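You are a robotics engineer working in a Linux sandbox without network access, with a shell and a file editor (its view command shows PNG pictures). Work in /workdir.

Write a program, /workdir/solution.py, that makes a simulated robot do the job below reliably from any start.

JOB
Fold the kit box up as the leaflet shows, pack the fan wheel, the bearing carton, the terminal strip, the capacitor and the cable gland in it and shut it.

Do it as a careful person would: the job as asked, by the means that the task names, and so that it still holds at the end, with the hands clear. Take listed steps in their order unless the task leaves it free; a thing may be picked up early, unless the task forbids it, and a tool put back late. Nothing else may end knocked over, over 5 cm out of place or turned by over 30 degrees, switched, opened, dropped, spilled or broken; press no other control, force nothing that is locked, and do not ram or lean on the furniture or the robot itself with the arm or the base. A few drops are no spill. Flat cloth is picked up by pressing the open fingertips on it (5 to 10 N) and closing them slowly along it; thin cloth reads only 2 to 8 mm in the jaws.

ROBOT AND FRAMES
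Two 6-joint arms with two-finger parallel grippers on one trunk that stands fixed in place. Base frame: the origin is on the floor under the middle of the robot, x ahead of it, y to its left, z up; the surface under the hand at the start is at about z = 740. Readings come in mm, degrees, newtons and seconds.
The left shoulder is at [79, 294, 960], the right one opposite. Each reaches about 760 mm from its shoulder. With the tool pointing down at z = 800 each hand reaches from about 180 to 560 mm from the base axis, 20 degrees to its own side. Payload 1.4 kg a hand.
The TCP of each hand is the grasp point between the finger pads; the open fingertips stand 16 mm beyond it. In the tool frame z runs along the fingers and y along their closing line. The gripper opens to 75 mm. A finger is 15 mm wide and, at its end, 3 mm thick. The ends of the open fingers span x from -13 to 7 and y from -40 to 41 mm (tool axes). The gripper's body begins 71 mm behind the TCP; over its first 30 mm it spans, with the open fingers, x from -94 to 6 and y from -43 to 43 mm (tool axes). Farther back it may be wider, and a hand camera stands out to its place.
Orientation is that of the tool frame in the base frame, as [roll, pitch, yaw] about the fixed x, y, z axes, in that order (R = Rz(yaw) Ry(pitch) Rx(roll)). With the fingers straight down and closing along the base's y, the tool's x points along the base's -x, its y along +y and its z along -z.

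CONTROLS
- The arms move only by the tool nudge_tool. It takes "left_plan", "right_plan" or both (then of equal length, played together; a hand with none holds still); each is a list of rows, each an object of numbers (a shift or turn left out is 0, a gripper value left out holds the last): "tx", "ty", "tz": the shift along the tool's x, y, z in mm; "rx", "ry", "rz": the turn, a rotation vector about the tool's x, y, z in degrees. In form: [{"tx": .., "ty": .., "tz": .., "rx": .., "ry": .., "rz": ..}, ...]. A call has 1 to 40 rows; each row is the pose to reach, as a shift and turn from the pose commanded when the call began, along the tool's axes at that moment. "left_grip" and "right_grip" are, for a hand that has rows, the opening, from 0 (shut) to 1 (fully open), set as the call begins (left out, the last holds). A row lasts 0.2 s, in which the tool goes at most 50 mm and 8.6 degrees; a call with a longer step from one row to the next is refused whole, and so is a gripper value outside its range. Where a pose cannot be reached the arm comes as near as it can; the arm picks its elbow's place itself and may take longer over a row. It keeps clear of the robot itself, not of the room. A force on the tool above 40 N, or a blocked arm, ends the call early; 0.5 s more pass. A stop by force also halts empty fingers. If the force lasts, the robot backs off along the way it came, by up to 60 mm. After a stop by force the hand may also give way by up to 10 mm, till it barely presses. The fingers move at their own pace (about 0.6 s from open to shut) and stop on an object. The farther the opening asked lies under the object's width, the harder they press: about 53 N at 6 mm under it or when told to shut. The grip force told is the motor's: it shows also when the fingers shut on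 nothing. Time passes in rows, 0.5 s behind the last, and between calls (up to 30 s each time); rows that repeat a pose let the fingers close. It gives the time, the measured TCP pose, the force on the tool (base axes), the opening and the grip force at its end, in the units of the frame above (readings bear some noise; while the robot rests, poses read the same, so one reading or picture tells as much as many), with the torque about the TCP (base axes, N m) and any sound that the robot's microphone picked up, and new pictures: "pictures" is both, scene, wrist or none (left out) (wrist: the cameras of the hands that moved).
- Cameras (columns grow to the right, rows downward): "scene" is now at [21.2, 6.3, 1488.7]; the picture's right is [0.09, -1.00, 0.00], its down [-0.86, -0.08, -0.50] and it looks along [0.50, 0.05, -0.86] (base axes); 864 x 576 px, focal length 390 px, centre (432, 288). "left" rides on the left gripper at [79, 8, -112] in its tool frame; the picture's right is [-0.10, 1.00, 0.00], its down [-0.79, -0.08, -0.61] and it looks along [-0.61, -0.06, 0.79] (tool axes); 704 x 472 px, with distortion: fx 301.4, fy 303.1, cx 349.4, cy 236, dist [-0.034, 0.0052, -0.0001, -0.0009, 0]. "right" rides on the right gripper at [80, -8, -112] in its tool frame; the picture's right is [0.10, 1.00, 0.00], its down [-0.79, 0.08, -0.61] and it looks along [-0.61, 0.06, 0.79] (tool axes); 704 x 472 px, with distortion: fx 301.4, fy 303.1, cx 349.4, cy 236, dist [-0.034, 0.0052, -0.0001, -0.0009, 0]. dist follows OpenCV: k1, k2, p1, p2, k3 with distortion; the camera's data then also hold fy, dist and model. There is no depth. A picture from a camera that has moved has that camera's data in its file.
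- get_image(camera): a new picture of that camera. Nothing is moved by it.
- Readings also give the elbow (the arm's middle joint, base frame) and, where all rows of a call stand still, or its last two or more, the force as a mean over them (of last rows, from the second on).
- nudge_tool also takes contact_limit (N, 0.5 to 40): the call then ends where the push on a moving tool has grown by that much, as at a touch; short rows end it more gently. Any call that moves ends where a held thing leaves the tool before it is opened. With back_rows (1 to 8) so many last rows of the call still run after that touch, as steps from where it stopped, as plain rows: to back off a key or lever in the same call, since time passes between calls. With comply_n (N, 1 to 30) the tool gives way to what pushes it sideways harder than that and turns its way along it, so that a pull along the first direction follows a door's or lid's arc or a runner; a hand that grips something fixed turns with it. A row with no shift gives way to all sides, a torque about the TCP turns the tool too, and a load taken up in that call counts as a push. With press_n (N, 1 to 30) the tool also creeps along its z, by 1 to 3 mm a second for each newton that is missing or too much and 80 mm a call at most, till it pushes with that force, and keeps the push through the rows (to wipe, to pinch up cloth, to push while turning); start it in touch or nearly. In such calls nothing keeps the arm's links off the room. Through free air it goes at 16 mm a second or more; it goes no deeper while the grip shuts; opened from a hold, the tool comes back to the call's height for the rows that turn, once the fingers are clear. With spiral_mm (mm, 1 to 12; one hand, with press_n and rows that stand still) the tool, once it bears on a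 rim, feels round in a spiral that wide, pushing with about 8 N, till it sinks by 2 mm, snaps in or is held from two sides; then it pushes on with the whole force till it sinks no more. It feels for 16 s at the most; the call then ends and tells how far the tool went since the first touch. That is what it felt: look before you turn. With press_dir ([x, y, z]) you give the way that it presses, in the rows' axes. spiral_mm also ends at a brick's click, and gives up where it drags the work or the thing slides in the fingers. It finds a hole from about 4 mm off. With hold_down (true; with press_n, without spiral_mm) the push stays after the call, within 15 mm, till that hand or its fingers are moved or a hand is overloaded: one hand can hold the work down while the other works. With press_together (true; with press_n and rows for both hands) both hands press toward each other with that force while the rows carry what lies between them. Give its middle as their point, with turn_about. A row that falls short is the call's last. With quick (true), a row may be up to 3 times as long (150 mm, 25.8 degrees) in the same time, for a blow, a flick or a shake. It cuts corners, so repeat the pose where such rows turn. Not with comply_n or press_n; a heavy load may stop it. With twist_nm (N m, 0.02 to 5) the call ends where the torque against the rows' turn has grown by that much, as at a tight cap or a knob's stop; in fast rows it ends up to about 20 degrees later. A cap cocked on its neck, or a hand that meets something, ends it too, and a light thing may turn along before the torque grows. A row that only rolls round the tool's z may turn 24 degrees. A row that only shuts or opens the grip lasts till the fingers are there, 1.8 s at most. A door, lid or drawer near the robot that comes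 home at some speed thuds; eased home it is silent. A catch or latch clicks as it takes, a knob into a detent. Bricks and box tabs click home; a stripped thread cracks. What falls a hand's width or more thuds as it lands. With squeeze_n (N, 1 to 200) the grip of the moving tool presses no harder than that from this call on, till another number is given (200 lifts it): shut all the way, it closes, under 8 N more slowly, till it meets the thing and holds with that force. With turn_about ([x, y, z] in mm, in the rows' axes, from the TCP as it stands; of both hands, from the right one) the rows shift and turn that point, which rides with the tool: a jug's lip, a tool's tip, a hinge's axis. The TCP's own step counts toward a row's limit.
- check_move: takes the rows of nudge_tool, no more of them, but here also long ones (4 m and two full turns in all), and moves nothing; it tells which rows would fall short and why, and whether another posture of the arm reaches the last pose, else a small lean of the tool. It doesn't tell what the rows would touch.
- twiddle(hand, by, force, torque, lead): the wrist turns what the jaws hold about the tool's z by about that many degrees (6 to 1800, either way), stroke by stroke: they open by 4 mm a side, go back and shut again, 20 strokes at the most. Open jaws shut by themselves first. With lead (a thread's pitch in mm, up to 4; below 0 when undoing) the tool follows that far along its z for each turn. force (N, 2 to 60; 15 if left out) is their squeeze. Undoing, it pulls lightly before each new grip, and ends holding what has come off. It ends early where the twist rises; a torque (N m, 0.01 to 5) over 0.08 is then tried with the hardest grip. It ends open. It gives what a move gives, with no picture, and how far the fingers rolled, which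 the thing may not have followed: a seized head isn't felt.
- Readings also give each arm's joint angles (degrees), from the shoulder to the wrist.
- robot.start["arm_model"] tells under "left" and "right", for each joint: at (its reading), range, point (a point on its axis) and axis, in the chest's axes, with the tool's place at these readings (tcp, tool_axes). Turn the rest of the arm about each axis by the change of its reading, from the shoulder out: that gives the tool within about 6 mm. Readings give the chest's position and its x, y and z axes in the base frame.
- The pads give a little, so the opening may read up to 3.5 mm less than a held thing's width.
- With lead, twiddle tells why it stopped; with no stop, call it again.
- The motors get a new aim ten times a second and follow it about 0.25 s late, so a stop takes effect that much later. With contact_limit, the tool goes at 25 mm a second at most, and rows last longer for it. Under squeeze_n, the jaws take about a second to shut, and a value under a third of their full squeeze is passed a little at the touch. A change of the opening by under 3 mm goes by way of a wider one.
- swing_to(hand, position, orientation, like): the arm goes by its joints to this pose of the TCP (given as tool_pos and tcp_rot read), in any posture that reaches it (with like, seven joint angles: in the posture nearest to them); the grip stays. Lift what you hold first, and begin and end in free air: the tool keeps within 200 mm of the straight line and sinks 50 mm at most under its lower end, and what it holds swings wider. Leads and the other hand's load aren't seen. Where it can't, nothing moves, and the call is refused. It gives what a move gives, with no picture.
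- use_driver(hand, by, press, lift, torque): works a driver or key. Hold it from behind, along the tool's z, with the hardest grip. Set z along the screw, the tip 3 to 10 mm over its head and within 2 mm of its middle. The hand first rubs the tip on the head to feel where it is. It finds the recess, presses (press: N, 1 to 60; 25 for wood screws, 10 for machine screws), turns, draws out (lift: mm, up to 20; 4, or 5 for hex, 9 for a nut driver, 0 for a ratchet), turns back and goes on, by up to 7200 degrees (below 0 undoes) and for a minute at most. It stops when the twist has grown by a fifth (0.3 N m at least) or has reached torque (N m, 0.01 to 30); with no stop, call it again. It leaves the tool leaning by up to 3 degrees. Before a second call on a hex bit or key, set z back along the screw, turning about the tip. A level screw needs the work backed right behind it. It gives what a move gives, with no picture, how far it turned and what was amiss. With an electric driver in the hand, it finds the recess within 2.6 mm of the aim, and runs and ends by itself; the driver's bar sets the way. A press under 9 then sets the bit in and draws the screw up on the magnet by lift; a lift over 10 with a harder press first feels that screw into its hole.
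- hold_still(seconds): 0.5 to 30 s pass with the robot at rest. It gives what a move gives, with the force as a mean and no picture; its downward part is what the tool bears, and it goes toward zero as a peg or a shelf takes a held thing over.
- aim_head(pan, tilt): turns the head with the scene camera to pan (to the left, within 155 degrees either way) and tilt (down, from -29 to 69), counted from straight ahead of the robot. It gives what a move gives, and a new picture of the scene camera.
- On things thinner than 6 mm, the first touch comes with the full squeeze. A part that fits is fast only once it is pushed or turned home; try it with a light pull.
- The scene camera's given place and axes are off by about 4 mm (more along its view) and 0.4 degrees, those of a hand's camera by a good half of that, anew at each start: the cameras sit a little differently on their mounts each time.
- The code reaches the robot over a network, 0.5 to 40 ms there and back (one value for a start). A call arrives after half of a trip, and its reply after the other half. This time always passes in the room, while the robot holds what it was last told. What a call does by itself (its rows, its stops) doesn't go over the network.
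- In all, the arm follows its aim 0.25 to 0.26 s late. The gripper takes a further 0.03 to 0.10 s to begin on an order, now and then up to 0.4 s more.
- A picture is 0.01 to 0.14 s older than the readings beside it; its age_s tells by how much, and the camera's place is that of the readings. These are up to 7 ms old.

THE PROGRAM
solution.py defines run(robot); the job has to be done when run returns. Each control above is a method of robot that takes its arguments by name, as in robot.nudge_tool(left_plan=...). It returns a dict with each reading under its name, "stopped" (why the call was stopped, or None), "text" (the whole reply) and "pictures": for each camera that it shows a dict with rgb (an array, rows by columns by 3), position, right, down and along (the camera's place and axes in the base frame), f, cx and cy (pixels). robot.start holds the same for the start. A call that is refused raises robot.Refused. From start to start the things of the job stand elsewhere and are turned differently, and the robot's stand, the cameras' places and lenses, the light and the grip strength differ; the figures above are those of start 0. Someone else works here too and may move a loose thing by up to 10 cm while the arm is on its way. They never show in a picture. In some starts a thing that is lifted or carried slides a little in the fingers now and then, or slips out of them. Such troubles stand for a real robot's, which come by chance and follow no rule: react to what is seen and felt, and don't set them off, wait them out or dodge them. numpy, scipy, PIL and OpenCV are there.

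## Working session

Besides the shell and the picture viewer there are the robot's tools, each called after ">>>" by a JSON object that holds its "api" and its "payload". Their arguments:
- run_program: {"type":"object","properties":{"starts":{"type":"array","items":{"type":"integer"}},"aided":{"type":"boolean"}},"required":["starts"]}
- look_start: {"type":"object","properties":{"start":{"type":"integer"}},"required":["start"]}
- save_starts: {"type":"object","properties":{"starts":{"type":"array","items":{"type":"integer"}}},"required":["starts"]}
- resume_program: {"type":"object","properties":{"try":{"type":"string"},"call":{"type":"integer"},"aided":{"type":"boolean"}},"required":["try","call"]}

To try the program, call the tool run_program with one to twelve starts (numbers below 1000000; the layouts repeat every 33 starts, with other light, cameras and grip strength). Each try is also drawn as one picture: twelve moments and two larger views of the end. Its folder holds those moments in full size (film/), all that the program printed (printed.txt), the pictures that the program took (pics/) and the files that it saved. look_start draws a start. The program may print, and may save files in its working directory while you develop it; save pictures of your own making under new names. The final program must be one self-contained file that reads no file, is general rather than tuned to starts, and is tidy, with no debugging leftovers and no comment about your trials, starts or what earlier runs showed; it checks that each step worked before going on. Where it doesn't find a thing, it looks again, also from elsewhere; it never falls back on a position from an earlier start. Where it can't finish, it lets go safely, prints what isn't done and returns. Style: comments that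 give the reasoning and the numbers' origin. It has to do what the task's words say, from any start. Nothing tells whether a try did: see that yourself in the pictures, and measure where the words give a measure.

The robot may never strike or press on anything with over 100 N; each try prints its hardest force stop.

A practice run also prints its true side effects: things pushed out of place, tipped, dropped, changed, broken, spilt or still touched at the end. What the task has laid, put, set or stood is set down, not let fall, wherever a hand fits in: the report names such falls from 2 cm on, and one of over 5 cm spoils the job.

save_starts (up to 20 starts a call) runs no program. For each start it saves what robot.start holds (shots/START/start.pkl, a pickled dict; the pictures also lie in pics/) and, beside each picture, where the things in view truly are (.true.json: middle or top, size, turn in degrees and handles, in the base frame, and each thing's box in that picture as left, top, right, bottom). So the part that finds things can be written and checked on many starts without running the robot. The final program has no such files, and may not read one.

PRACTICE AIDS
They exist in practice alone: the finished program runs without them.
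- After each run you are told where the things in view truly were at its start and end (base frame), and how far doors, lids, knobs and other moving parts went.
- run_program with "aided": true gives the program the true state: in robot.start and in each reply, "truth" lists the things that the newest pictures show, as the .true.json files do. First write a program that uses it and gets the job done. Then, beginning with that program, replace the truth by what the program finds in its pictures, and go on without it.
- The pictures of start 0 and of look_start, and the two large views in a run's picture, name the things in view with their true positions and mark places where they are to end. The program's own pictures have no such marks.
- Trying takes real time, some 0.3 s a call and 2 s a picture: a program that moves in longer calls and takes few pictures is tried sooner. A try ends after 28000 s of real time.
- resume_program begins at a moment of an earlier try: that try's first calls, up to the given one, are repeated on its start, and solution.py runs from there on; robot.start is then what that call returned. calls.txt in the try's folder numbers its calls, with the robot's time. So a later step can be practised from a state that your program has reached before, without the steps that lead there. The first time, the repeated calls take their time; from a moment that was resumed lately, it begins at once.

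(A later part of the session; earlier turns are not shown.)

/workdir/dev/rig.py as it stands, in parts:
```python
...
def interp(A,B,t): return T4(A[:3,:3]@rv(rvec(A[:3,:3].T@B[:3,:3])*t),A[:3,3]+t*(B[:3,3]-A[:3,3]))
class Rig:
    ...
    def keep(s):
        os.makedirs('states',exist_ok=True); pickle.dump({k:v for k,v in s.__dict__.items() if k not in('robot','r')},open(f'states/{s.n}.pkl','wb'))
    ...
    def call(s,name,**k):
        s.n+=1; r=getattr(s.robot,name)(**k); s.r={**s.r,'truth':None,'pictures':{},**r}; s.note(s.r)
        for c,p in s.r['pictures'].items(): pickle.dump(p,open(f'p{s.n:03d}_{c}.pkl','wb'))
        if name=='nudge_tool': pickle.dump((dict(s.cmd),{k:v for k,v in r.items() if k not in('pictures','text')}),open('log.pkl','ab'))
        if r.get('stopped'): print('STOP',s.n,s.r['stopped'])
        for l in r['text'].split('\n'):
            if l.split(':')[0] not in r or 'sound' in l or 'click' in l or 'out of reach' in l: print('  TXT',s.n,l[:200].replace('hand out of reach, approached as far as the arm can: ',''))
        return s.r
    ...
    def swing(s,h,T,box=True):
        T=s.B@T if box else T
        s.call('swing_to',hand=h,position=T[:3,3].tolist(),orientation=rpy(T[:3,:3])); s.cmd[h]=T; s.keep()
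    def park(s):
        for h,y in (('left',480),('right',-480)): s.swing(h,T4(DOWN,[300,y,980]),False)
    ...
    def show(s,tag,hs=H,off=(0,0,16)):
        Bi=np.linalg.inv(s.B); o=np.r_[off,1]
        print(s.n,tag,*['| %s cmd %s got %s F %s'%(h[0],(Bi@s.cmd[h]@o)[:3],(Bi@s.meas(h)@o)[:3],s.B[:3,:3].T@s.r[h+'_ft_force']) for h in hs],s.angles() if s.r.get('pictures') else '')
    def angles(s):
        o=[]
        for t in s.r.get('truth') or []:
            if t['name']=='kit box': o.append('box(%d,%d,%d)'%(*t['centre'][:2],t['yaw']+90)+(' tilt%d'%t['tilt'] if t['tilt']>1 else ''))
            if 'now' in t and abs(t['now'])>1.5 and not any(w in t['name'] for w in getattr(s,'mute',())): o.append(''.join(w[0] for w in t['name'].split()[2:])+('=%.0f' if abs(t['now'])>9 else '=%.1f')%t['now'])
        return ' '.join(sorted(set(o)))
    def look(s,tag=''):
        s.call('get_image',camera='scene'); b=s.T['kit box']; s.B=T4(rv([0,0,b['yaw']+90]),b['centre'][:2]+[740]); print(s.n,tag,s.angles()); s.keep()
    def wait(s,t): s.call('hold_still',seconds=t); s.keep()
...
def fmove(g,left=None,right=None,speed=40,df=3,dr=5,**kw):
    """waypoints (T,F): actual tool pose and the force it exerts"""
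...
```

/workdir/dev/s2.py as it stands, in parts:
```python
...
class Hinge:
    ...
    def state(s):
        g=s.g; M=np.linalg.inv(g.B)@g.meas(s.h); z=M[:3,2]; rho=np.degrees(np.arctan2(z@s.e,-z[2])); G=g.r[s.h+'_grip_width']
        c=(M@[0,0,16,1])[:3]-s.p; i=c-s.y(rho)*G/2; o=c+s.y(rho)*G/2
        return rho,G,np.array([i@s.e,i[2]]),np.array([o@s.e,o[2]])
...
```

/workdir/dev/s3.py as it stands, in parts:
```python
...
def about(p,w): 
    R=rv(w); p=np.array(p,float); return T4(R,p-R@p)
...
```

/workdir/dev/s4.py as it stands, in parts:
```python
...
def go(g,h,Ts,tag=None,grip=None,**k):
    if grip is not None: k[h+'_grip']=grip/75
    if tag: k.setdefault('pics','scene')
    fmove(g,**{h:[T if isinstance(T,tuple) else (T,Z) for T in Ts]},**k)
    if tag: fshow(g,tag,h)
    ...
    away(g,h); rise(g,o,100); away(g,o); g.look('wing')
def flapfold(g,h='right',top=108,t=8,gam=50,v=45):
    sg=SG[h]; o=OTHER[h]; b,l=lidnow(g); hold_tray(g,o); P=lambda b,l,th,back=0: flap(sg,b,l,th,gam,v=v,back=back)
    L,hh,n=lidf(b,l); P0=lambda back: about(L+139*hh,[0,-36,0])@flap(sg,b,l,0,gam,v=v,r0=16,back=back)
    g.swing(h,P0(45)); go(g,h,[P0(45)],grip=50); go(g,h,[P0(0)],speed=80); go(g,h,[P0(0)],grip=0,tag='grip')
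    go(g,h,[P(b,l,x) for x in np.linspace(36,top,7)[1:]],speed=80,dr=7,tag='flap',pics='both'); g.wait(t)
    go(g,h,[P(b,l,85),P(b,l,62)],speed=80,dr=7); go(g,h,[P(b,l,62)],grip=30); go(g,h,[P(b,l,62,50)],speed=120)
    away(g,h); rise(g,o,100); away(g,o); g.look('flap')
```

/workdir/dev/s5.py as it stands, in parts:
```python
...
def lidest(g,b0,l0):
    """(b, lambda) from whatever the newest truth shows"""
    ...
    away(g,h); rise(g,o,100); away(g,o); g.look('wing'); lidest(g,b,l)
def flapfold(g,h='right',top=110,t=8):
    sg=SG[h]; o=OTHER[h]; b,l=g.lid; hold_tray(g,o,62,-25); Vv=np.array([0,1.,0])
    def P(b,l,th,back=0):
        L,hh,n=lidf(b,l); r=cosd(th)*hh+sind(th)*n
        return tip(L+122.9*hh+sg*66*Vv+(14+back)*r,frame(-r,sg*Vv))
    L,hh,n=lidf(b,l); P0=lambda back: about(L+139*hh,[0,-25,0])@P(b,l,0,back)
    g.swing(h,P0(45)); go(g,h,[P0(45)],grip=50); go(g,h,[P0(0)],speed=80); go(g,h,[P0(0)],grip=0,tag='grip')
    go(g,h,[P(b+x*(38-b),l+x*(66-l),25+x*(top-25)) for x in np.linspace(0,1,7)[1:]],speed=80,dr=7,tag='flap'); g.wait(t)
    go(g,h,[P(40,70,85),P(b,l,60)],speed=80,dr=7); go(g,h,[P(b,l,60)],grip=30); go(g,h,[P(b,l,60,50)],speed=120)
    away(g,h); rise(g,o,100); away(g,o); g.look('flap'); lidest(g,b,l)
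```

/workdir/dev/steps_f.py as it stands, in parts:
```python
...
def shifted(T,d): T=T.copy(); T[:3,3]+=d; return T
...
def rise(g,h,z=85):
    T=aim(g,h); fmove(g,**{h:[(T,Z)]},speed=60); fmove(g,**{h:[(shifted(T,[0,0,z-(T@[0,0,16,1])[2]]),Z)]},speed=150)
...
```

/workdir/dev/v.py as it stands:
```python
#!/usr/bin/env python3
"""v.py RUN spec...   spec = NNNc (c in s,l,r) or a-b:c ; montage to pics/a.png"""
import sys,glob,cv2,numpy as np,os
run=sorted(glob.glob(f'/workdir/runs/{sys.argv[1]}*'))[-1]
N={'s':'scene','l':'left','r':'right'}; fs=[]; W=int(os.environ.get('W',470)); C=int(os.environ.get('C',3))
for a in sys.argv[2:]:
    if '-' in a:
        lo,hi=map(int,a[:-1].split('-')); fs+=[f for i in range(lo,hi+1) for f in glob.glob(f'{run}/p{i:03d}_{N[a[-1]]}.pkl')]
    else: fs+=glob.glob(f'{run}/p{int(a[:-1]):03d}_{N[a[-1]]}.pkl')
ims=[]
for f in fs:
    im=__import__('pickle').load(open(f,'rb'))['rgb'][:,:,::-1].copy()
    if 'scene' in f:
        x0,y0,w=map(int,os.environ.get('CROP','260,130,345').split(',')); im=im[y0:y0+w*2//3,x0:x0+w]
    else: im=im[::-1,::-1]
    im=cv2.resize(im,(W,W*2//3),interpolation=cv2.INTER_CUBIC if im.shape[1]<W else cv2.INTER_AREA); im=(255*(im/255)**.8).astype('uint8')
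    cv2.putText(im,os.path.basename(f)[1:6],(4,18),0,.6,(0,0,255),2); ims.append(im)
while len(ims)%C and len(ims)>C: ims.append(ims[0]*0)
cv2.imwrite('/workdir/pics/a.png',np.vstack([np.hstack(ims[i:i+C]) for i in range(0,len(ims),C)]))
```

```bash
cd /workdir; python3 - <<'E'
s=open('dev/s5.py').read()
s=s.replace("about(L+139*hh,[0,-25,0])","about(L+139*hh,[0,-42,0])").replace("25+x*(top-25)","42+x*(top-42)").replace("def flapfold(g,h='right',top=110","def flapfold(g,h='right',top=108").replace("l+x*(66-l)","l+x*(62-l)")
s+='''
def turn(g,x=350,y=-10):
    h='left'; K=Hinge(g,h,(-63,0),(-1,0)); K.x=np.array([0,1.,0]); g.swing(h,K.C(0,90,-10)[0]); K.go(K.C(0,22,-10),grip=40,speed=120); K.go(K.C(0,22,-10),grip=0,squeeze_n=200)
    D=np.linalg.inv(g.B)@T4(rv([0,0,90]),[x,y,740]); Ts=[interp(np.eye(4),D,t)@K.C(0,23,-10)[0] for t in np.linspace(0,1,7)[1:]]
    K.go(*[(T,Z) for T in Ts],speed=80,dr=7); T=Ts[-1]; K.go((T,Z),grip=35); K.go((shifted(T,[0,0,70]),Z),speed=150); g.swing(h,T4(DOWN,[300,250,980]),False); g.look('turned'); lidest(g,*g.lid)
def two(g,A,a,B,b,tag,**k):
    fmove(g,**{A.h:a,B.h:b},pics='scene',**k); A.show(tag+' A'); g.r['pictures']={}; B.show(tag+' B')
def close(g,G=60):
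    A=Hinge(g,'right',(-68,0),(-1,0)); B=Hinge(g,'left',(68,0),(1,0)); A.x=B.x=np.array([0,1.,0])
    g.swing('right',A.C(14,90,-45)[0]); A.go(A.C(12,28,-45),A.C(1,28,-45),grip=0,speed=80)
    g.swing('left',B.C(115,60,-70,G=G)[0]); B.go(B.C(110,35,-72,G=G),grip=G,speed=100)
    two(g,A,[A.C(1,28,-45,-1),A.C(1,28,-45,-4),A.C(1,28,-45,-7)],B,[B.C(45,33,-72,-1,G=G),B.C(15,33,-72,-4,G=G),B.C(0,35,-72,-7,G=G)],'up',speed=50)
    two(g,A,[A.C(1,28,-45,-7)],B,[B.C(0,35,-55,-7,-1,G=G)],'55')
    two(g,A,[A.C(1,28,-45,-5)],B,[B.C(0,35,-45,-5,-3,G=G)],'45')
    two(g,A,[A.C(1,28,-45,-3)],B,[B.C(0,35,-36,-3,-4,G=G)],'36')
    g.call('nudge_tool',right_plan=[{}],left_plan=[{}],pictures='both'); g.keep()
def tuck(g,G=60):
    A=Hinge(g,'right',(-68,0),(-1,0)); B=Hinge(g,'left',(68,0),(1,0)); A.x=B.x=np.array([0,1.,0])
    two(g,A,[A.C(25,35,-40),A.C(25,66,-20)],B,[B.C(0,35,-36,0,-4,G=G)],'free')
    two(g,A,[A.C(10,66,-20,-1),A.C(-2,58,-20,-4,-1)],B,[B.C(0,35,-36,-1,-4,G=G),B.C(0,35,-36,-4,-4,G=G)],'push')
    two(g,A,[A.C(-13,54,-20,-7,-1)],B,[B.C(0,35,-34,-7,-4,G=G)],'in')
    two(g,A,[A.C(-11,54,-20,-6,2)],B,[B.C(0,35,-20,-6,-9,G=G)],'down')
    two(g,A,[A.C(15,58,-20)],B,[B.C(0,35,-20,0,-7,G=G)],'off')
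    two(g,A,[A.C(15,90,-20),A.C(-25,90,-20),A.C(-25,48,-20,0,-1),A.C(-25,48,-20,0,-12)],B,[B.C(0,35,-20,0,-7,G=G)],'press'); g.wait(5)
    B.go(B.C(15,90,-20,G=G)); A.go(A.C(-25,90,-20)); g.park(); g.wait(10); g.look('end')
'''
open('dev/s5.py','w').write(s)
E
cat > solution.py <<'E'
import sys; sys.path.insert(0,'/workdir/dev')
from s5 import *
def run(robot):
    g=Rig(robot,('066',226)); g.mute=('side','ear','front','inner','top'); g.look('resumed'); lidest(g,36,68)
    flapfold(g); turn(g); close(g); tuck(g)
E
```

```text
(no output)
```

>>> {"api": "resume_program", "payload": {"try": "066_start2", "call": 226, "aided": true}}

```text
start 2: the program crashed; ended at 464 s after 27 calls; force stops 0; side effects: none; picture: runs/067_start2/film.png
truly, at the start (base frame, mm): kit box middle [417.0, -13.0, 741.0], turned -98.0 degrees; fan wheel middle [566.0, -423.0, 749.0], turned -169.0 degrees; kit box inside top [418.0, -13.0, 743.0], turned -98.0 degrees; bearing carton middle [265.0, 294.0, 748.0], turned 178.0 degrees; terminal strip middle [558.0, 206.0, 751.0], turned -131.0 degrees; capacitor middle [339.0, 214.0, 749.0], turned 88.0 degrees; cable gland middle [454.0, -399.0, 751.0], turned 80.0 degrees; kit box right front ear middle [307.0, -133.0, 741.0], turned to -0.0 degrees (shut 90.0, open 0.0); kit box left front ear middle [344.0, 132.0, 741.0], turned to -0.0 degrees (shut 90.0, open 0.0); kit box right side middle [398.0, -146.0, 741.0], turned to 0.0 degrees (shut 90.0, open 0.0); kit box front wall middle [328.0, -1.0, 741.0], turned to -0.0 degrees (shut 90.0, open 0.0); kit box wall top middle [303.0, 3.0, 741.0], turned to -0.0 degrees (shut 90.0, open 0.0); kit box inner wall middle [277.0, 6.0, 741.0], turned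 to -0.0 degrees (shut 90.0, open 0.0); kit box left side middle [435.0, 120.0, 741.0], turned to 0.0 degrees (shut 90.0, open 0.0); kit box right back ear middle [486.0, -158.0, 741.0], turned to 0.0 degrees (shut 90.0, open 0.0); kit box left back ear middle [523.0, 108.0, 741.0], turned to 0.0 degrees (shut 90.0, open 0.0)
truly, at the end (base frame, mm): kit box middle [371.0, 59.0, 741.0], turned -86.0 degrees; fan wheel middle [566.0, -423.0, 749.0], turned -169.0 degrees; kit box inside top [372.0, 59.0, 743.0], turned -86.0 degrees; bearing carton middle [265.0, 294.0, 748.0], turned 178.0 degrees; terminal strip middle [558.0, 206.0, 751.0], turned -131.0 degrees; capacitor middle [339.0, 214.0, 749.0], turned 88.0 degrees; kit box right side middle [378.0, -52.0, 764.0], turned to 88.9 degrees (shut 90.0, open 0.0); kit box right front ear middle [313.0, -28.0, 765.0], turned to 89.6 degrees (shut 90.0, open 0.0); kit box left lid wing middle [463.0, 174.0, 840.0], turned to 85.5 degrees (shut 90.0, open 0.0); kit box left side middle [364.0, 171.0, 764.0], turned to 88.9 degrees (shut 90.0, open 0.0); kit box right lid wing middle [477.0, -43.0, 840.0], turned to 85.3 degrees (shut 90.0, open 0.0); kit box left front ear middle [302.0, 138.0, 765.0], turned to 89.6 degrees (shut 90.0, open 0.0); kit box right back ear middle [440.0, -23.0, 764.0], turned to 89.1 degrees (shut 90.0, open 0.0); kit box left back ear middle [427.0, 149.0, 764.0], turned to 92.3 degrees (shut 90.0, open 0.0); kit box lid flap middle [489.0, 67.0, 905.0], turned to 60.7 degrees (shut 90.0, open 0.0); kit box wall top middle [307.0, 55.0, 787.0], turned to 81.3 degrees (shut 90.0, open 0.0)
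truly, parts that move: kit box right front ear turns from 90 (shut) to 0 (open) degrees: -0 at the start, -0 to 89.6 on the way, 89.6 at the end; kit box left front ear turns from 90 (shut) to 0 (open) degrees: -0 at the start, -0 to 89.6 on the way, 89.6 at the end; kit box right side turns from 90 (shut) to 0 (open) degrees: 0 at the start, 0 to 88.9 on the way, 88.9 at the end; kit box front wall turns from 90 (shut) to 0 (open) degrees: -0 at the start, -0 to 89.5 on the way, 89.4 at the end; kit box wall top turns from 90 (shut) to 0 (open) degrees: -0 at the start, -0 to 82.1 on the way, 81.3 at the end; kit box inner wall turns from 90 (shut) to 0 (open) degrees: -0 at the start, -0 to 98.6 on the way, 97.7 at the end; kit box left side turns from 90 (shut) to 0 (open) degrees: 0 at the start, 0 to 88.9 on the way, 88.9 at the end; kit box right back ear turns from 90 (shut) to 0 (open) degrees: 0 at the start, 0 to 89.5 on the way, 89.1 at the end
227 resumed box(344,24,-3) llw=86 rlw=85
   lid [35.9 68.4] ['inside', 'left side', 'right side', 'right lid wing', 'left front ear', 'left lid wing', 'right back ear', 'left back ear', 'wall top', 'inner wall']
234 grip r aim [155.1 -66.  155.2] got [152.1 -66.7 156.5] rot [-0.8  1.3  2.7] F [ 0.6  0.2 -0.3] jaw 2.3 57.6 box(344,24,-3) bw=33 l=33 lf=43 rlw=85
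235 flap r aim [146.  -66.  140.3] got [144.9 -65.1 139.5] rot [-3.4  0.8  0.5] F [ 1.  -2.4 -0.8] jaw 2.2 57.7 box(344,24,-3) l=34 lf=105 rlw=85
244 flap box(344,24,-3) llw=86 rlw=85
   lid [35.7 69.3] ['inside', 'left side', 'right side', 'left lid wing', 'right lid wing', 'left front ear', 'left back ear', 'right back ear', 'wall top', 'inner wall', 'front wall']
  TXT 248 left row 5 (row 5: the arm would meet the other arm; short by 8.0 mm and 6.0 degrees)
  TXT 250 left row 1 (row 1: the arm would meet the other arm; short by 25.0 mm and 0.0 degrees)
252 turned box(371,59,4) lf=61 llw=86 rlw=85
   lid [45.3 74.7] ['inside', 'right side', 'left lid wing', 'left side', 'right lid wing', 'left front ear', 'right back ear', 'left back ear', 'lid flap', 'wall top', 'inner wall']
Traceback (most recent call last):
  File "solution.py", line 5, in run
    flapfold(g); turn(g); close(g); tuck(g)
                          ~~~~~^^^
  File "/workdir/dev/s5.py", line 52, in close
    g.swing('right',A.C(14,90,-45)[0]); A.go(A.C(12,28,-45),A.C(1,28,-45),grip=0,speed=80)
    ~~~~~~~^^^^^^^^^^^^^^^^^^^^^^^^^^^
  File "/workdir/dev/rig.py", line 41, in swing
    s.call('swing_to',hand=h,position=T[:3,3].tolist(),orientation=rpy(T[:3,:3])); s.cmd[h]=T; s.keep()
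    ~~~~~~^^^^^^^^^^^^^^^^^^^^^^^^^^^^^^^^^^^^^^^^^^^^^^^^^^^^^^^^^^^^^^^^^^^^^^^
  File "/workdir/dev/rig.py", line 31, in call
    s.n+=1; r=getattr(s.robot,name)(**k); s.r={**s.r,'truth':None,'pictures':{},**r}; s.note(s.r)
              ~~~~~~~~~~~~~~~~~~~~~^^^^^
Refused: it found no way there; nothing moved
```

```bash
cd /workdir; sed -i "s/    h='left'; K=Hinge(g,h,(-63,0),(-1,0)); K.x/    g.swing('right',T4(DOWN,[300,-400,980]),False); h='left'; K=Hinge(g,h,(-63,0),(-1,0)); K.x/" dev/s5.py
cat > solution.py <<'E'
import sys; sys.path.insert(0,'/workdir/dev')
from s5 import *
def run(robot):
    g=Rig(robot,('067',244)); g.mute=('side','ear','front','inner','top'); g.look('resumed'); lidest(g,36,68)
    turn(g); close(g); tuck(g)
E
```

```text
(no output)
```

>>> {"api": "resume_program", "payload": {"try": "067_start2", "call": 244, "aided": true}}

```text
start 2: the program ran to its end; ended at 515 s after 32 calls; force stops 0; side effects: none; picture: runs/068_start2/film.png
truly, at the start (base frame, mm): kit box middle [417.0, -13.0, 741.0], turned -98.0 degrees; fan wheel middle [566.0, -423.0, 749.0], turned -169.0 degrees; kit box inside top [418.0, -13.0, 743.0], turned -98.0 degrees; bearing carton middle [265.0, 294.0, 748.0], turned 178.0 degrees; terminal strip middle [558.0, 206.0, 751.0], turned -131.0 degrees; capacitor middle [339.0, 214.0, 749.0], turned 88.0 degrees; cable gland middle [454.0, -399.0, 751.0], turned 80.0 degrees; kit box right front ear middle [307.0, -133.0, 741.0], turned to -0.0 degrees (shut 90.0, open 0.0); kit box left front ear middle [344.0, 132.0, 741.0], turned to -0.0 degrees (shut 90.0, open 0.0); kit box right side middle [398.0, -146.0, 741.0], turned to 0.0 degrees (shut 90.0, open 0.0); kit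 box front wall middle [328.0, -1.0, 741.0], turned to -0.0 degrees (shut 90.0, open 0.0); kit box wall top middle [303.0, 3.0, 741.0], turned to -0.0 degrees (shut 90.0, open 0.0); kit box inner wall middle [277.0, 6.0, 741.0], turned to -0.0 degrees (shut 90.0, open 0.0); kit box left side middle [435.0, 120.0, 741.0], turned to 0.0 degrees (shut 90.0, open 0.0); kit box right back ear middle [486.0, -158.0, 741.0], turned to 0.0 degrees (shut 90.0, open 0.0); kit box left back ear middle [523.0, 108.0, 741.0], turned to 0.0 degrees (shut 90.0, open 0.0)
truly, at the end (base frame, mm): kit box middle [377.0, 16.0, 741.0], turned 2.0 degrees; fan wheel middle [566.0, -423.0, 749.0], turned -169.0 degrees; kit box inside top [377.0, 18.0, 743.0], turned 2.0 degrees; bearing carton middle [265.0, 294.0, 748.0], turned 178.0 degrees; terminal strip middle [558.0, 206.0, 751.0], turned -131.0 degrees; capacitor middle [339.0, 214.0, 749.0], turned 88.0 degrees; cable gland middle [454.0, -399.0, 751.0], turned 80.0 degrees; kit box lid middle [375.0, 107.0, 838.0], turned to 44.4 degrees (shut 90.0, open 0.0); kit box lid flap middle [375.0, 84.0, 904.0], turned to 67.6 degrees (shut 90.0, open 0.0); kit box left lid wing middle [267.0, 87.0, 839.0], turned to 85.6 degrees (shut 90.0, open 0.0); kit box back wall middle [375.0, 97.0, 759.0], turned to 50.3 degrees (shut 90.0, open 0.0); kit box right lid wing middle [483.0, 93.0, 839.0], turned to 85.4 degrees (shut 90.0, open 0.0)
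truly, parts that move: kit box right front ear turns from 90 (shut) to 0 (open) degrees: -0 at the start, -0 to -0 on the way, -0 at the end; kit box left front ear turns from 90 (shut) to 0 (open) degrees: -0 at the start, -0 to -0 on the way, -0 at the end; kit box right side turns from 90 (shut) to 0 (open) degrees: 0 at the start, 0 to 88.9 on the way, 88.8 at the end; kit box front wall turns from 90 (shut) to 0 (open) degrees: -0 at the start, -0 to 90.5 on the way, 89.4 at the end; kit box wall top turns from 90 (shut) to 0 (open) degrees: -0 at the start, -0 to 82.2 on the way, 81.5 at the end; kit box inner wall turns from 90 (shut) to 0 (open) degrees: -0 at the start, -0 to 98.4 on the way, 97.5 at the end; kit box left side turns from 90 (shut) to 0 (open) degrees: 0 at the start, 0 to 88.9 on the way, 88.9 at the end; kit box right back ear turns from 90 (shut) to 0 (open) degrees: 0 at the start, 0 to 92.2 on the way, 88.8 at the end
245 resumed box(344,24,-3) l=32 lf=61 llw=86 rlw=85
   lid [36.6 68.6] ['inside', 'left side', 'right side', 'left lid wing', 'right lid wing', 'left back ear', 'right back ear', 'wall top', 'inner wall', 'front wall', 'lid', 'lid flap']
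  TXT 252 left row 1 (row 1: joint 4 at its end (1 is at the shoulder); short by 13.0 mm and 0.0 degrees)
254 turned box(381,23,96) bw=45 l=30 lf=61 llw=86 rlw=85
   lid [44.9 74.4] ['inside', 'lid flap', 'lid', 'left lid wing', 'right lid wing', 'back wall', 'left back ear', 'right back ear', 'left side', 'wall top']
259 up A rho -47 G 0.1 S 43 out [-7.3 33.9] F [-5.3 -0.6] box(378,28,95) bw=91 l=34 lf=61 llw=86 rlw=85
259 up B rho -73 G 59.5 S 0 in [-19.   96.9] out [-2.2 39.8] F [-4.  -0.3] 
260 55 A rho -47 G 0.1 S 43 out [-7.1 33.7] F [-6.1  0. ] box(378,28,95) bw=91 l=34 lf=61 llw=86 rlw=85
260 55 B rho -57 G 59.6 S 1 in [-35.1  90.1] out [-2.3 40.3] F [-9.5 -3.2] 
261 45 A rho -47 G 0.1 S 43 out [-5.4 33. ] F [-3.4 -1.3] box(379,27,95) bw=91 l=44 lf=61 llw=86 rlw=85
261 45 B rho -47 G 59.5 S 0 in [-44.   83.5] out [-3.3 40.2] F [-4.2 -4.7] 
262 36 A rho -46 G 0.1 S 43 out [-4.2 32.2] F [-1.5  1.6] box(379,27,95) bw=91 l=58 lf=61 llw=86 rlw=86
262 36 B rho -37 G 59.6 S 1 in [-50.1  72.8] out [-2.7 36.7] F [-2.6 -2.5] 
264 free A rho -20 G 0.1 S 43 out [28.1 61.9] F [-0.5  0. ] box(379,27,95) bw=91 l=59 lf=61 llw=87 rlw=86
264 free B rho -37 G 59.6 S 1 in [-49.1  70.7] out [-1.3 35.2] F [-0.1 -3.4] 
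265 push A rho -22 G 0.1 S 43 out [-6.9 59.5] F [-3.5  0.2] box(378,24,94) bw=91 l=58 lf=73 llw=86 rlw=86
265 push B rho -37 G 59.6 S 0 in [-52.3  72.3] out [-4.9 36.2] F [-3.8 -4.1] 
266 in A rho -23 G 0.1 S 42 out [-26.5  57. ] F [-4.  1.] box(378,14,93) bw=91 l=52 lf=120 llw=86 rlw=86
266 in B rho -38 G 59.5 S 0 in [-60.7  77.5] out [-13.7  40.9] F [-4.  -3.4] 
267 down A rho -23 G 0.1 S 43 out [-19.5  58. ] F [-4.8  4.3] box(381,4,93) bw=91 l=53 lf=125 llw=86 rlw=86
267 down B rho -26 G 59.5 S 0 in [-70.6  75.5] out [-17.2  49.2] F [ -7.6 -12.3] 
268 off A rho -19 G 0.1 S 43 out [17.2 51.5] F [0.2 0.4] box(380,7,93) bw=85 l=73 lf=68 llw=87 rlw=87
268 off B rho -23 G 59.9 S 1 in [-63.6  63.1] out [-8.4 39.8] F [ 1.2 -4.8] 
269 press A rho -16 G 0.1 S 43 out [-10.8  34.1] F [-1.1 -7.2] box(380,16,93) bw=85 l=77 lf=104 llw=87 rlw=87
269 press B rho -21 G 59.6 S 0 in [-57.3  58.7] out [-1.6 37.2] F [-0.6 -5.9] 
276 end box(377,16,92) bw=50 l=44 lf=68 llw=86 rlw=85
```

```bash
cd /workdir; CROP=280,170,300 W=430 python3 dev/v.py 068 254s 259s 262s 265-269s 263r
```

```text
(no output)
```

View /workdir/pics/a.png

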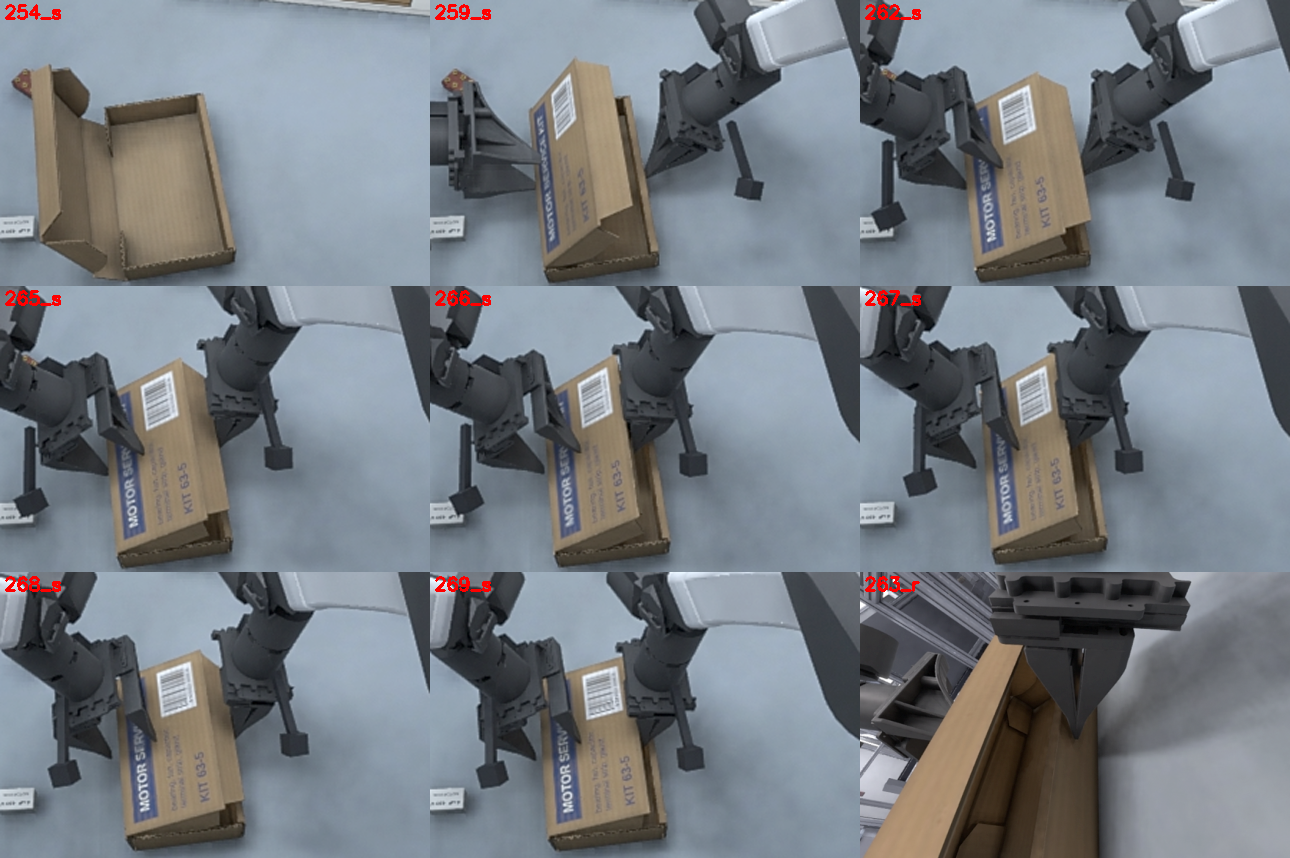

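```bash
cd /workdir; cat >> dev/s5.py <<'E'
def tuck(g,G=60,Ga=34):
    A=Hinge(g,'right',(-68,0),(-1,0)); B=Hinge(g,'left',(68,0),(1,0)); A.x=B.x=np.array([0,1.,0])
    du=B.state()[3][0]+1; A.p[0]+=du; B.p[0]+=du
    Bw=lambda f,fz=-2: B.C(0,35,-40,-f,fz,G=G); Aw=lambda d,z,f=0,fz=0,G=Ga: A.C(d,z,-20,-f,fz,G=G)
    two(g,A,[A.C(30,35,-40),A.C(35,110,-20)],B,[Bw(0,-3)],'free',speed=100)
    two(g,A,[Aw(6,116),Aw(2,100,0,-1),Aw(-6,84,2.5,-2)],B,[Bw(0,-3),Bw(0,-1),Bw(2,0)],'meet',right_grip=Ga/75)
    two(g,A,[Aw(-16,70,7,-2)],B,[Bw(6,0)],'push')
    two(g,A,[Aw(-16,53,7,-3)],B,[Bw(6,0)],'in')
    two(g,A,[Aw(6,53,0,-3,42)],B,[Bw(0,0)],'out',right_grip=42/75)
    two(g,A,[Aw(6,34,0,-5,42),Aw(6,33,0,-12,42)],B,[Bw(0,0)],'down'); g.wait(5)
    B.go(B.C(15,90,-20,G=G)); A.go(Aw(6,90)); g.park(); g.wait(20); g.look('end')
E
cat > solution.py <<'E'
import sys; sys.path.insert(0,'/workdir/dev')
from s5 import *
def run(robot):
    g=Rig(robot,('068',263)); g.mute=('side','ear','front','inner','top'); g.call('get_image',camera='scene'); print(g.angles())
    tuck(g)
E
```

```text
(no output)
```

>>> {"api": "resume_program", "payload": {"try": "068_start2", "call": 263, "aided": true}}

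```text
start 2: the program ran to its end; ended at 524 s after 14 calls; force stops 0; side effects: kit box inner is still touched; kit box flap is still touched; picture: runs/069_start2/film.png
truly, at the start (base frame, mm): kit box middle [417.0, -13.0, 741.0], turned -98.0 degrees; fan wheel middle [566.0, -423.0, 749.0], turned -169.0 degrees; kit box inside top [418.0, -13.0, 743.0], turned -98.0 degrees; bearing carton middle [265.0, 294.0, 748.0], turned 178.0 degrees; terminal strip middle [558.0, 206.0, 751.0], turned -131.0 degrees; capacitor middle [339.0, 214.0, 749.0], turned 88.0 degrees; cable gland middle [454.0, -399.0, 751.0], turned 80.0 degrees; kit box right front ear middle [307.0, -133.0, 741.0], turned to -0.0 degrees (shut 90.0, open 0.0); kit box left front ear middle [344.0, 132.0, 741.0], turned to -0.0 degrees (shut 90.0, open 0.0); kit box right side middle [398.0, -146.0, 741.0], turned to 0.0 degrees (shut 90.0, open 0.0); kit box front wall middle [328.0, -1.0, 741.0], turned to -0.0 degrees (shut 90.0, open 0.0); kit box wall top middle [303.0, 3.0, 741.0], turned to -0.0 degrees (shut 90.0, open 0.0); kit box inner wall middle [277.0, 6.0, 741.0], turned to -0.0 degrees (shut 90.0, open 0.0); kit box left side middle [435.0, 120.0, 741.0], turned to 0.0 degrees (shut 90.0, open 0.0); kit box right back ear middle [486.0, -158.0, 741.0], turned to 0.0 degrees (shut 90.0, open 0.0); kit box left back ear middle [523.0, 108.0, 741.0], turned to 0.0 degrees (shut 90.0, open 0.0)
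truly, at the end (base frame, mm): fan wheel middle [566.0, -423.0, 749.0], turned -169.0 degrees; kit box inside top [304.0, -417.0, 908.0], turned -5.0 degrees; bearing carton middle [265.0, 294.0, 748.0], turned 178.0 degrees; terminal strip middle [558.0, 206.0, 751.0], turned -131.0 degrees; capacitor middle [339.0, 214.0, 749.0], turned 88.0 degrees; cable gland middle [454.0, -399.0, 751.0], turned 80.0 degrees; kit box wall top middle [299.0, -467.0, 969.0], turned to 81.4 degrees (shut 90.0, open 0.0); kit box front wall middle [298.0, -476.0, 948.0], turned to 89.4 degrees (shut 90.0, open 0.0); kit box inner wall middle [299.0, -469.0, 947.0], turned to 97.5 degrees (shut 90.0, open 0.0); kit box lid flap middle [300.0, -461.0, 952.0], turned to 95.8 degrees (shut 90.0, open 0.0); kit box lid middle [305.0, -399.0, 950.0], turned to 91.3 degrees (shut 90.0, open 0.0); kit box right side middle [416.0, -422.0, 931.0], turned to 88.9 degrees (shut 90.0, open 0.0); kit box left lid wing middle [197.0, -398.0, 933.0], turned to 87.4 degrees (shut 90.0, open 0.0); kit box left side middle [192.0, -404.0, 927.0], turned to 88.9 degrees (shut 90.0, open 0.0); kit box back wall middle [310.0, -348.0, 910.0], turned to 86.9 degrees (shut 90.0, open 0.0)
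truly, parts that move: kit box right front ear turns from 90 (shut) to 0 (open) degrees: -0 at the start, -0 to -0 on the way, -0 at the end; kit box left front ear turns from 90 (shut) to 0 (open) degrees: -0 at the start, -0 to -0 on the way, -0 at the end; kit box right side turns from 90 (shut) to 0 (open) degrees: 0 at the start, 0 to 88.9 on the way, 88.9 at the end; kit box front wall turns from 90 (shut) to 0 (open) degrees: -0 at the start, -0 to 90.5 on the way, 89.4 at the end; kit box wall top turns from 90 (shut) to 0 (open) degrees: -0 at the start, -0 to 82.2 on the way, 81.4 at the end; kit box inner wall turns from 90 (shut) to 0 (open) degrees: -0 at the start, -0 to 98.4 on the way, 97.5 at the end; kit box left side turns from 90 (shut) to 0 (open) degrees: 0 at the start, 0 to 88.9 on the way, 88.9 at the end; kit box right back ear turns from 90 (shut) to 0 (open) degrees: 0 at the start, 0 to 92.2 on the way, 89.3 at the end
box(379,27,95) bw=91 l=58 lf=61 llw=86 rlw=86
265 free A rho -20 G 0.0 S 43 out [ 37.5 104.6] F [0.1 0.5] box(379,25,95) bw=90 l=57 lf=61 llw=86 rlw=86
265 free B rho -40 G 59.9 S 0 in [-46.8  72.5] out [-0.5 34.4] F [-0.3 -2.5] 
266 meet A rho -20 G 33.9 S 0 in [-29.9 102.3] out [ 2.  90.7] F [-5.3 -3.9] box(378,26,95) bw=84 l=68 lf=74 llw=87 rlw=87
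266 meet B rho -40 G 59.9 S 2 in [-44.3  74.3] out [ 1.8 36.1] F [-5.3 -1. ] 
267 push A rho -20 G 33.1 S 0 in [-34.4  95.7] out [-3.3 84.4] F [-12.1  -7.6] box(379,27,95) bw=84 l=70 lf=104 llw=87 rlw=87
267 push B rho -40 G 60.1 S 3 in [-44.2  74.6] out [ 2.  36.2] F [-8.6 -1.9] 
268 in A rho -17 G 33.3 S 0 in [-27.7  63.8] out [ 4.1 54. ] F [-12.1  -2.8] box(378,28,95) tilt4 bw=86 l=87 lf=104 llw=87 rlw=87
268 in B rho -40 G 60.1 S 3 in [-42.5  74.2] out [ 3.9 35.9] F [-10.2  -2.9] 
269 out A rho -16 G 42.1 S 0 in [-21.2  52.1] out [19.3 40.5] F [-0.9 -0.9] box(374,31,92) bw=87 l=88 lf=90 llw=87 rlw=87
269 out B rho -39 G 59.6 S 1 in [-39.5  72.4] out [ 6.8 34.8] F [-1.9 -1.4] 
270 down A rho -17 G 41.8 S 0 in [-22.4  40.3] out [17.5 27.9] F [ -2.2 -10.3] box(374,32,92) bw=87 l=91 lf=97 llw=87 rlw=87
270 down B rho -39 G 59.6 S 1 in [-39.7  72.6] out [ 6.5 35. ] F [-1.8 -0.8] 
277 end box(304,-419,85) tilt16 l=91 lf=96 llw=87 rlw=87
```

```bash
cd /workdir; CROP=280,170,300 W=430 python3 dev/v.py 069 265-270s
```

```text
(no output)
```

View /workdir/pics/a.png

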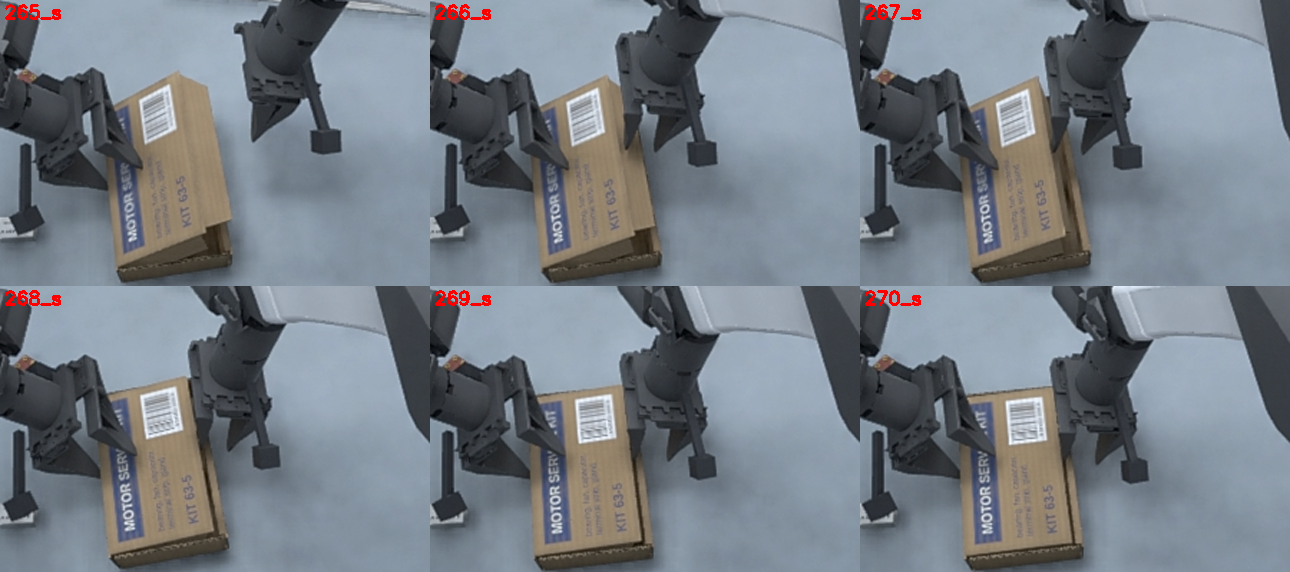

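```bash
cd /workdir; cat >> dev/s5.py <<'E'
def tuck(g,G=60,Ga=50):
    A=Hinge(g,'right',(-68,0),(-1,0)); B=Hinge(g,'left',(68,0),(1,0)); A.x=B.x=np.array([0,1.,0])
    du=B.state()[3][0]+1; A.p[0]+=du; B.p[0]+=du
    Bw=lambda f,fz=-2: B.C(0,35,-40,-f,fz,G=G)
    def Aw(psi,lean,s,f=0,fz=0):
        su=s-Ga*cosd(lean+psi); u=66.5-su*cosd(psi)-Ga*cosd(lean); z=48.2+su*sind(psi)-Ga*sind(lean)
        return A.C(-68-u,z,-lean,-f,fz,G=Ga)
    two(g,A,[A.C(30,35,-40),A.C(35,120,-15)],B,[Bw(0,-3)],'free',speed=100)
    two(g,A,[Aw(46,0,140),Aw(32,0,136,0,-1),Aw(22,5,134,1,-2)],B,[Bw(0,-3),Bw(0,-1),Bw(1,0)],'meet',right_grip=Ga/75)
    two(g,A,[Aw(22,5,119,8,-2)],B,[Bw(7,0)],'push')
    two(g,A,[Aw(11,12,119,8,-3)],B,[Bw(7,0)],'in')
    two(g,A,[Aw(8,-3,128,0,-4)],B,[Bw(0,0)],'out')
    two(g,A,[Aw(0,-3,128,0,-5),Aw(0,-3,128,0,-12)],B,[Bw(0,0)],'down'); g.wait(5)
    B.go(B.C(15,90,-20,G=G)); rise(g,'right',110); g.park(); g.wait(20); g.look('end')
E
```

```text
(no output)
```

>>> {"api": "resume_program", "payload": {"try": "068_start2", "call": 263, "aided": true}}

```text
start 2: the program ran to its end; ended at 525 s after 15 calls; force stops 0; side effects: none; picture: runs/070_start2/film.png
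truly, at the start (base frame, mm): kit box middle [417.0, -13.0, 741.0], turned -98.0 degrees; fan wheel middle [566.0, -423.0, 749.0], turned -169.0 degrees; kit box inside top [418.0, -13.0, 743.0], turned -98.0 degrees; bearing carton middle [265.0, 294.0, 748.0], turned 178.0 degrees; terminal strip middle [558.0, 206.0, 751.0], turned -131.0 degrees; capacitor middle [339.0, 214.0, 749.0], turned 88.0 degrees; cable gland middle [454.0, -399.0, 751.0], turned 80.0 degrees; kit box right front ear middle [307.0, -133.0, 741.0], turned to -0.0 degrees (shut 90.0, open 0.0); kit box left front ear middle [344.0, 132.0, 741.0], turned to -0.0 degrees (shut 90.0, open 0.0); kit box right side middle [398.0, -146.0, 741.0], turned to 0.0 degrees (shut 90.0, open 0.0); kit box front wall middle [328.0, -1.0, 741.0], turned to -0.0 degrees (shut 90.0, open 0.0); kit box wall top middle [303.0, 3.0, 741.0], turned to -0.0 degrees (shut 90.0, open 0.0); kit box inner wall middle [277.0, 6.0, 741.0], turned to -0.0 degrees (shut 90.0, open 0.0); kit box left side middle [435.0, 120.0, 741.0], turned to 0.0 degrees (shut 90.0, open 0.0); kit box right back ear middle [486.0, -158.0, 741.0], turned to 0.0 degrees (shut 90.0, open 0.0); kit box left back ear middle [523.0, 108.0, 741.0], turned to 0.0 degrees (shut 90.0, open 0.0)
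truly, at the end (base frame, mm): kit box middle [380.0, 24.0, 741.0], turned 4.0 degrees; fan wheel middle [566.0, -423.0, 749.0], turned -169.0 degrees; bearing carton middle [265.0, 294.0, 748.0], turned 178.0 degrees; terminal strip middle [558.0, 206.0, 751.0], turned -131.0 degrees; capacitor middle [339.0, 214.0, 749.0], turned 88.0 degrees; cable gland middle [454.0, -399.0, 751.0], turned 80.0 degrees; kit box back wall middle [374.0, 92.0, 764.0], turned to 85.9 degrees (shut 90.0, open 0.0)
truly, parts that move: kit box right front ear turns from 90 (shut) to 0 (open) degrees: -0 at the start, -0 to -0 on the way, -0 at the end; kit box left front ear turns from 90 (shut) to 0 (open) degrees: -0 at the start, -0 to -0 on the way, -0 at the end; kit box right side turns from 90 (shut) to 0 (open) degrees: 0 at the start, 0 to 88.9 on the way, 88.8 at the end; kit box front wall turns from 90 (shut) to 0 (open) degrees: -0 at the start, -0 to 89.4 on the way, 89.4 at the end; kit box wall top turns from 90 (shut) to 0 (open) degrees: -0 at the start, -0 to 81.4 on the way, 81.4 at the end; kit box inner wall turns from 90 (shut) to 0 (open) degrees: -0 at the start, -0 to 97.6 on the way, 97.6 at the end; kit box left side turns from 90 (shut) to 0 (open) degrees: 0 at the start, 0 to 88.9 on the way, 88.9 at the end; kit box right back ear turns from 90 (shut) to 0 (open) degrees: 0 at the start, 0 to 92.2 on the way, 89.2 at the end
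box(379,27,95) bw=91 l=58 lf=61 llw=86 rlw=86
265 free A rho -15 G 0.0 S 43 out [ 37.1 114.8] F [0.7 0.7] box(379,25,94) bw=90 l=57 lf=61 llw=86 rlw=86
265 free B rho -40 G 59.9 S 1 in [-47.   72.7] out [-0.8 34.5] F [-0.2 -2.9] 
266 meet A rho -6 G 50.7 S 0 in [-55.2  79.9] out [-4.8 75. ] F [ 0.6 -0.4] box(378,26,94) bw=90 l=70 lf=62 llw=87 rlw=87
266 meet B rho -40 G 59.8 S 0 in [-46.9  74.5] out [-1.2 35.9] F [-0.6 -0.1] 
267 push A rho -8 G 50.9 S 3 in [-77.9  81.4] out [-27.4  74.7] F [-6.6 -1.7] box(379,25,94) bw=89 l=69 lf=114 llw=87 rlw=87
267 push B rho -41 G 60.2 S 3 in [-49.7  75.6] out [-4.1 36.3] F [-6.3  0. ] 
268 in A rho -14 G 50.9 S 3 in [-73.   64.6] out [-23.6  52.4] F [-5.7 -4.3] box(379,25,94) bw=89 l=80 lf=112 llw=87 rlw=87
268 in B rho -41 G 60.2 S 2 in [-49.5  75.5] out [-3.9 36.2] F [-7.4  0.8] 
269 out A rho -1 G 51.7 S 8 in [-72.4  71.9] out [-20.7  70.5] F [-0.8 -6.5] box(379,24,94) bw=86 l=75 lf=108 llw=87 rlw=87
269 out B rho -40 G 59.8 S 0 in [-45.2  73.9] out [ 0.7 35.5] F [0.  0.6] 
270 down A rho -1 G 53.0 S 15 in [-73.   63.1] out [-20.   61.7] F [ -2.3 -11.7] box(379,25,94) bw=86 l=82 lf=103 llw=87 rlw=87
270 down B rho -40 G 59.6 S 0 in [-44.8  73.7] out [ 0.9 35.5] F [-0.   0.3] 
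  TXT 272 left row 5 (row 5: the arm would meet the other arm; short by 5.0 mm and 2.0 degrees)
278 end box(380,24,94) bw=86
```

```bash
cd /workdir; CROP=280,170,300 W=430 python3 dev/v.py 070 266-270s 278s
```

```text
(no output)
```

View /workdir/pics/a.png

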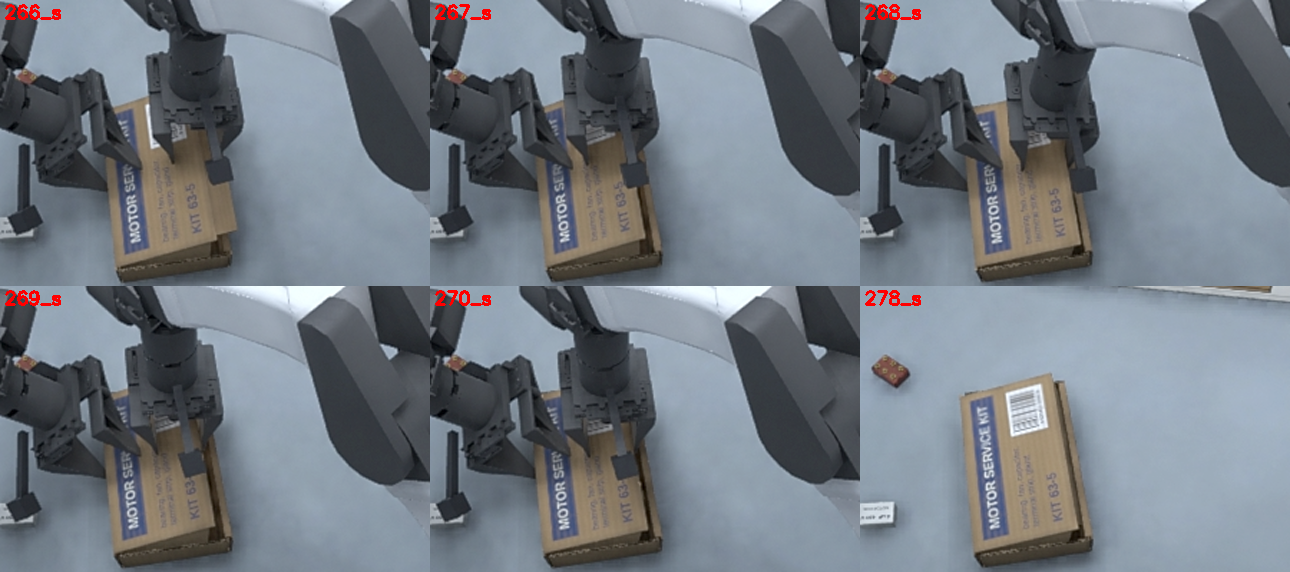

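```bash
cd /workdir; python3 - <<'E'
s=open('dev/s5.py').read()
a=s.rindex("    two(g,A,[Aw(22,5,119,8,-2)]")
s=s[:a]+'''    two(g,A,[Aw(22,5,120,7,-2)],B,[Bw(7,0)],'push')
    two(g,A,[Aw(11,12,120,7,-4)],B,[Bw(7,0)],'in')
    two(g,A,[Aw(4,0,124,4,-12)],B,[Bw(7,0)],'out')
    two(g,A,[Aw(8,-3,130,0,0),Aw(22,5,150),Aw(20,12,163),Aw(10,12,163,0,-2)],B,[Bw(0,0)],'over')
    two(g,A,[Aw(0,12,163,0,-5),Aw(0,12,163,2,-15)],B,[Bw(0,0),Bw(6,0)],'down'); g.wait(5)
    two(g,A,[Aw(0,12,163,0,0),Aw(30,12,170)],B,[Bw(0,0),B.C(25,60,-40,G=G)],'off'); g.park(); g.wait(20); g.look('end')
'''
open('dev/s5.py','w').write(s)
E
```

```text
(no output)
```

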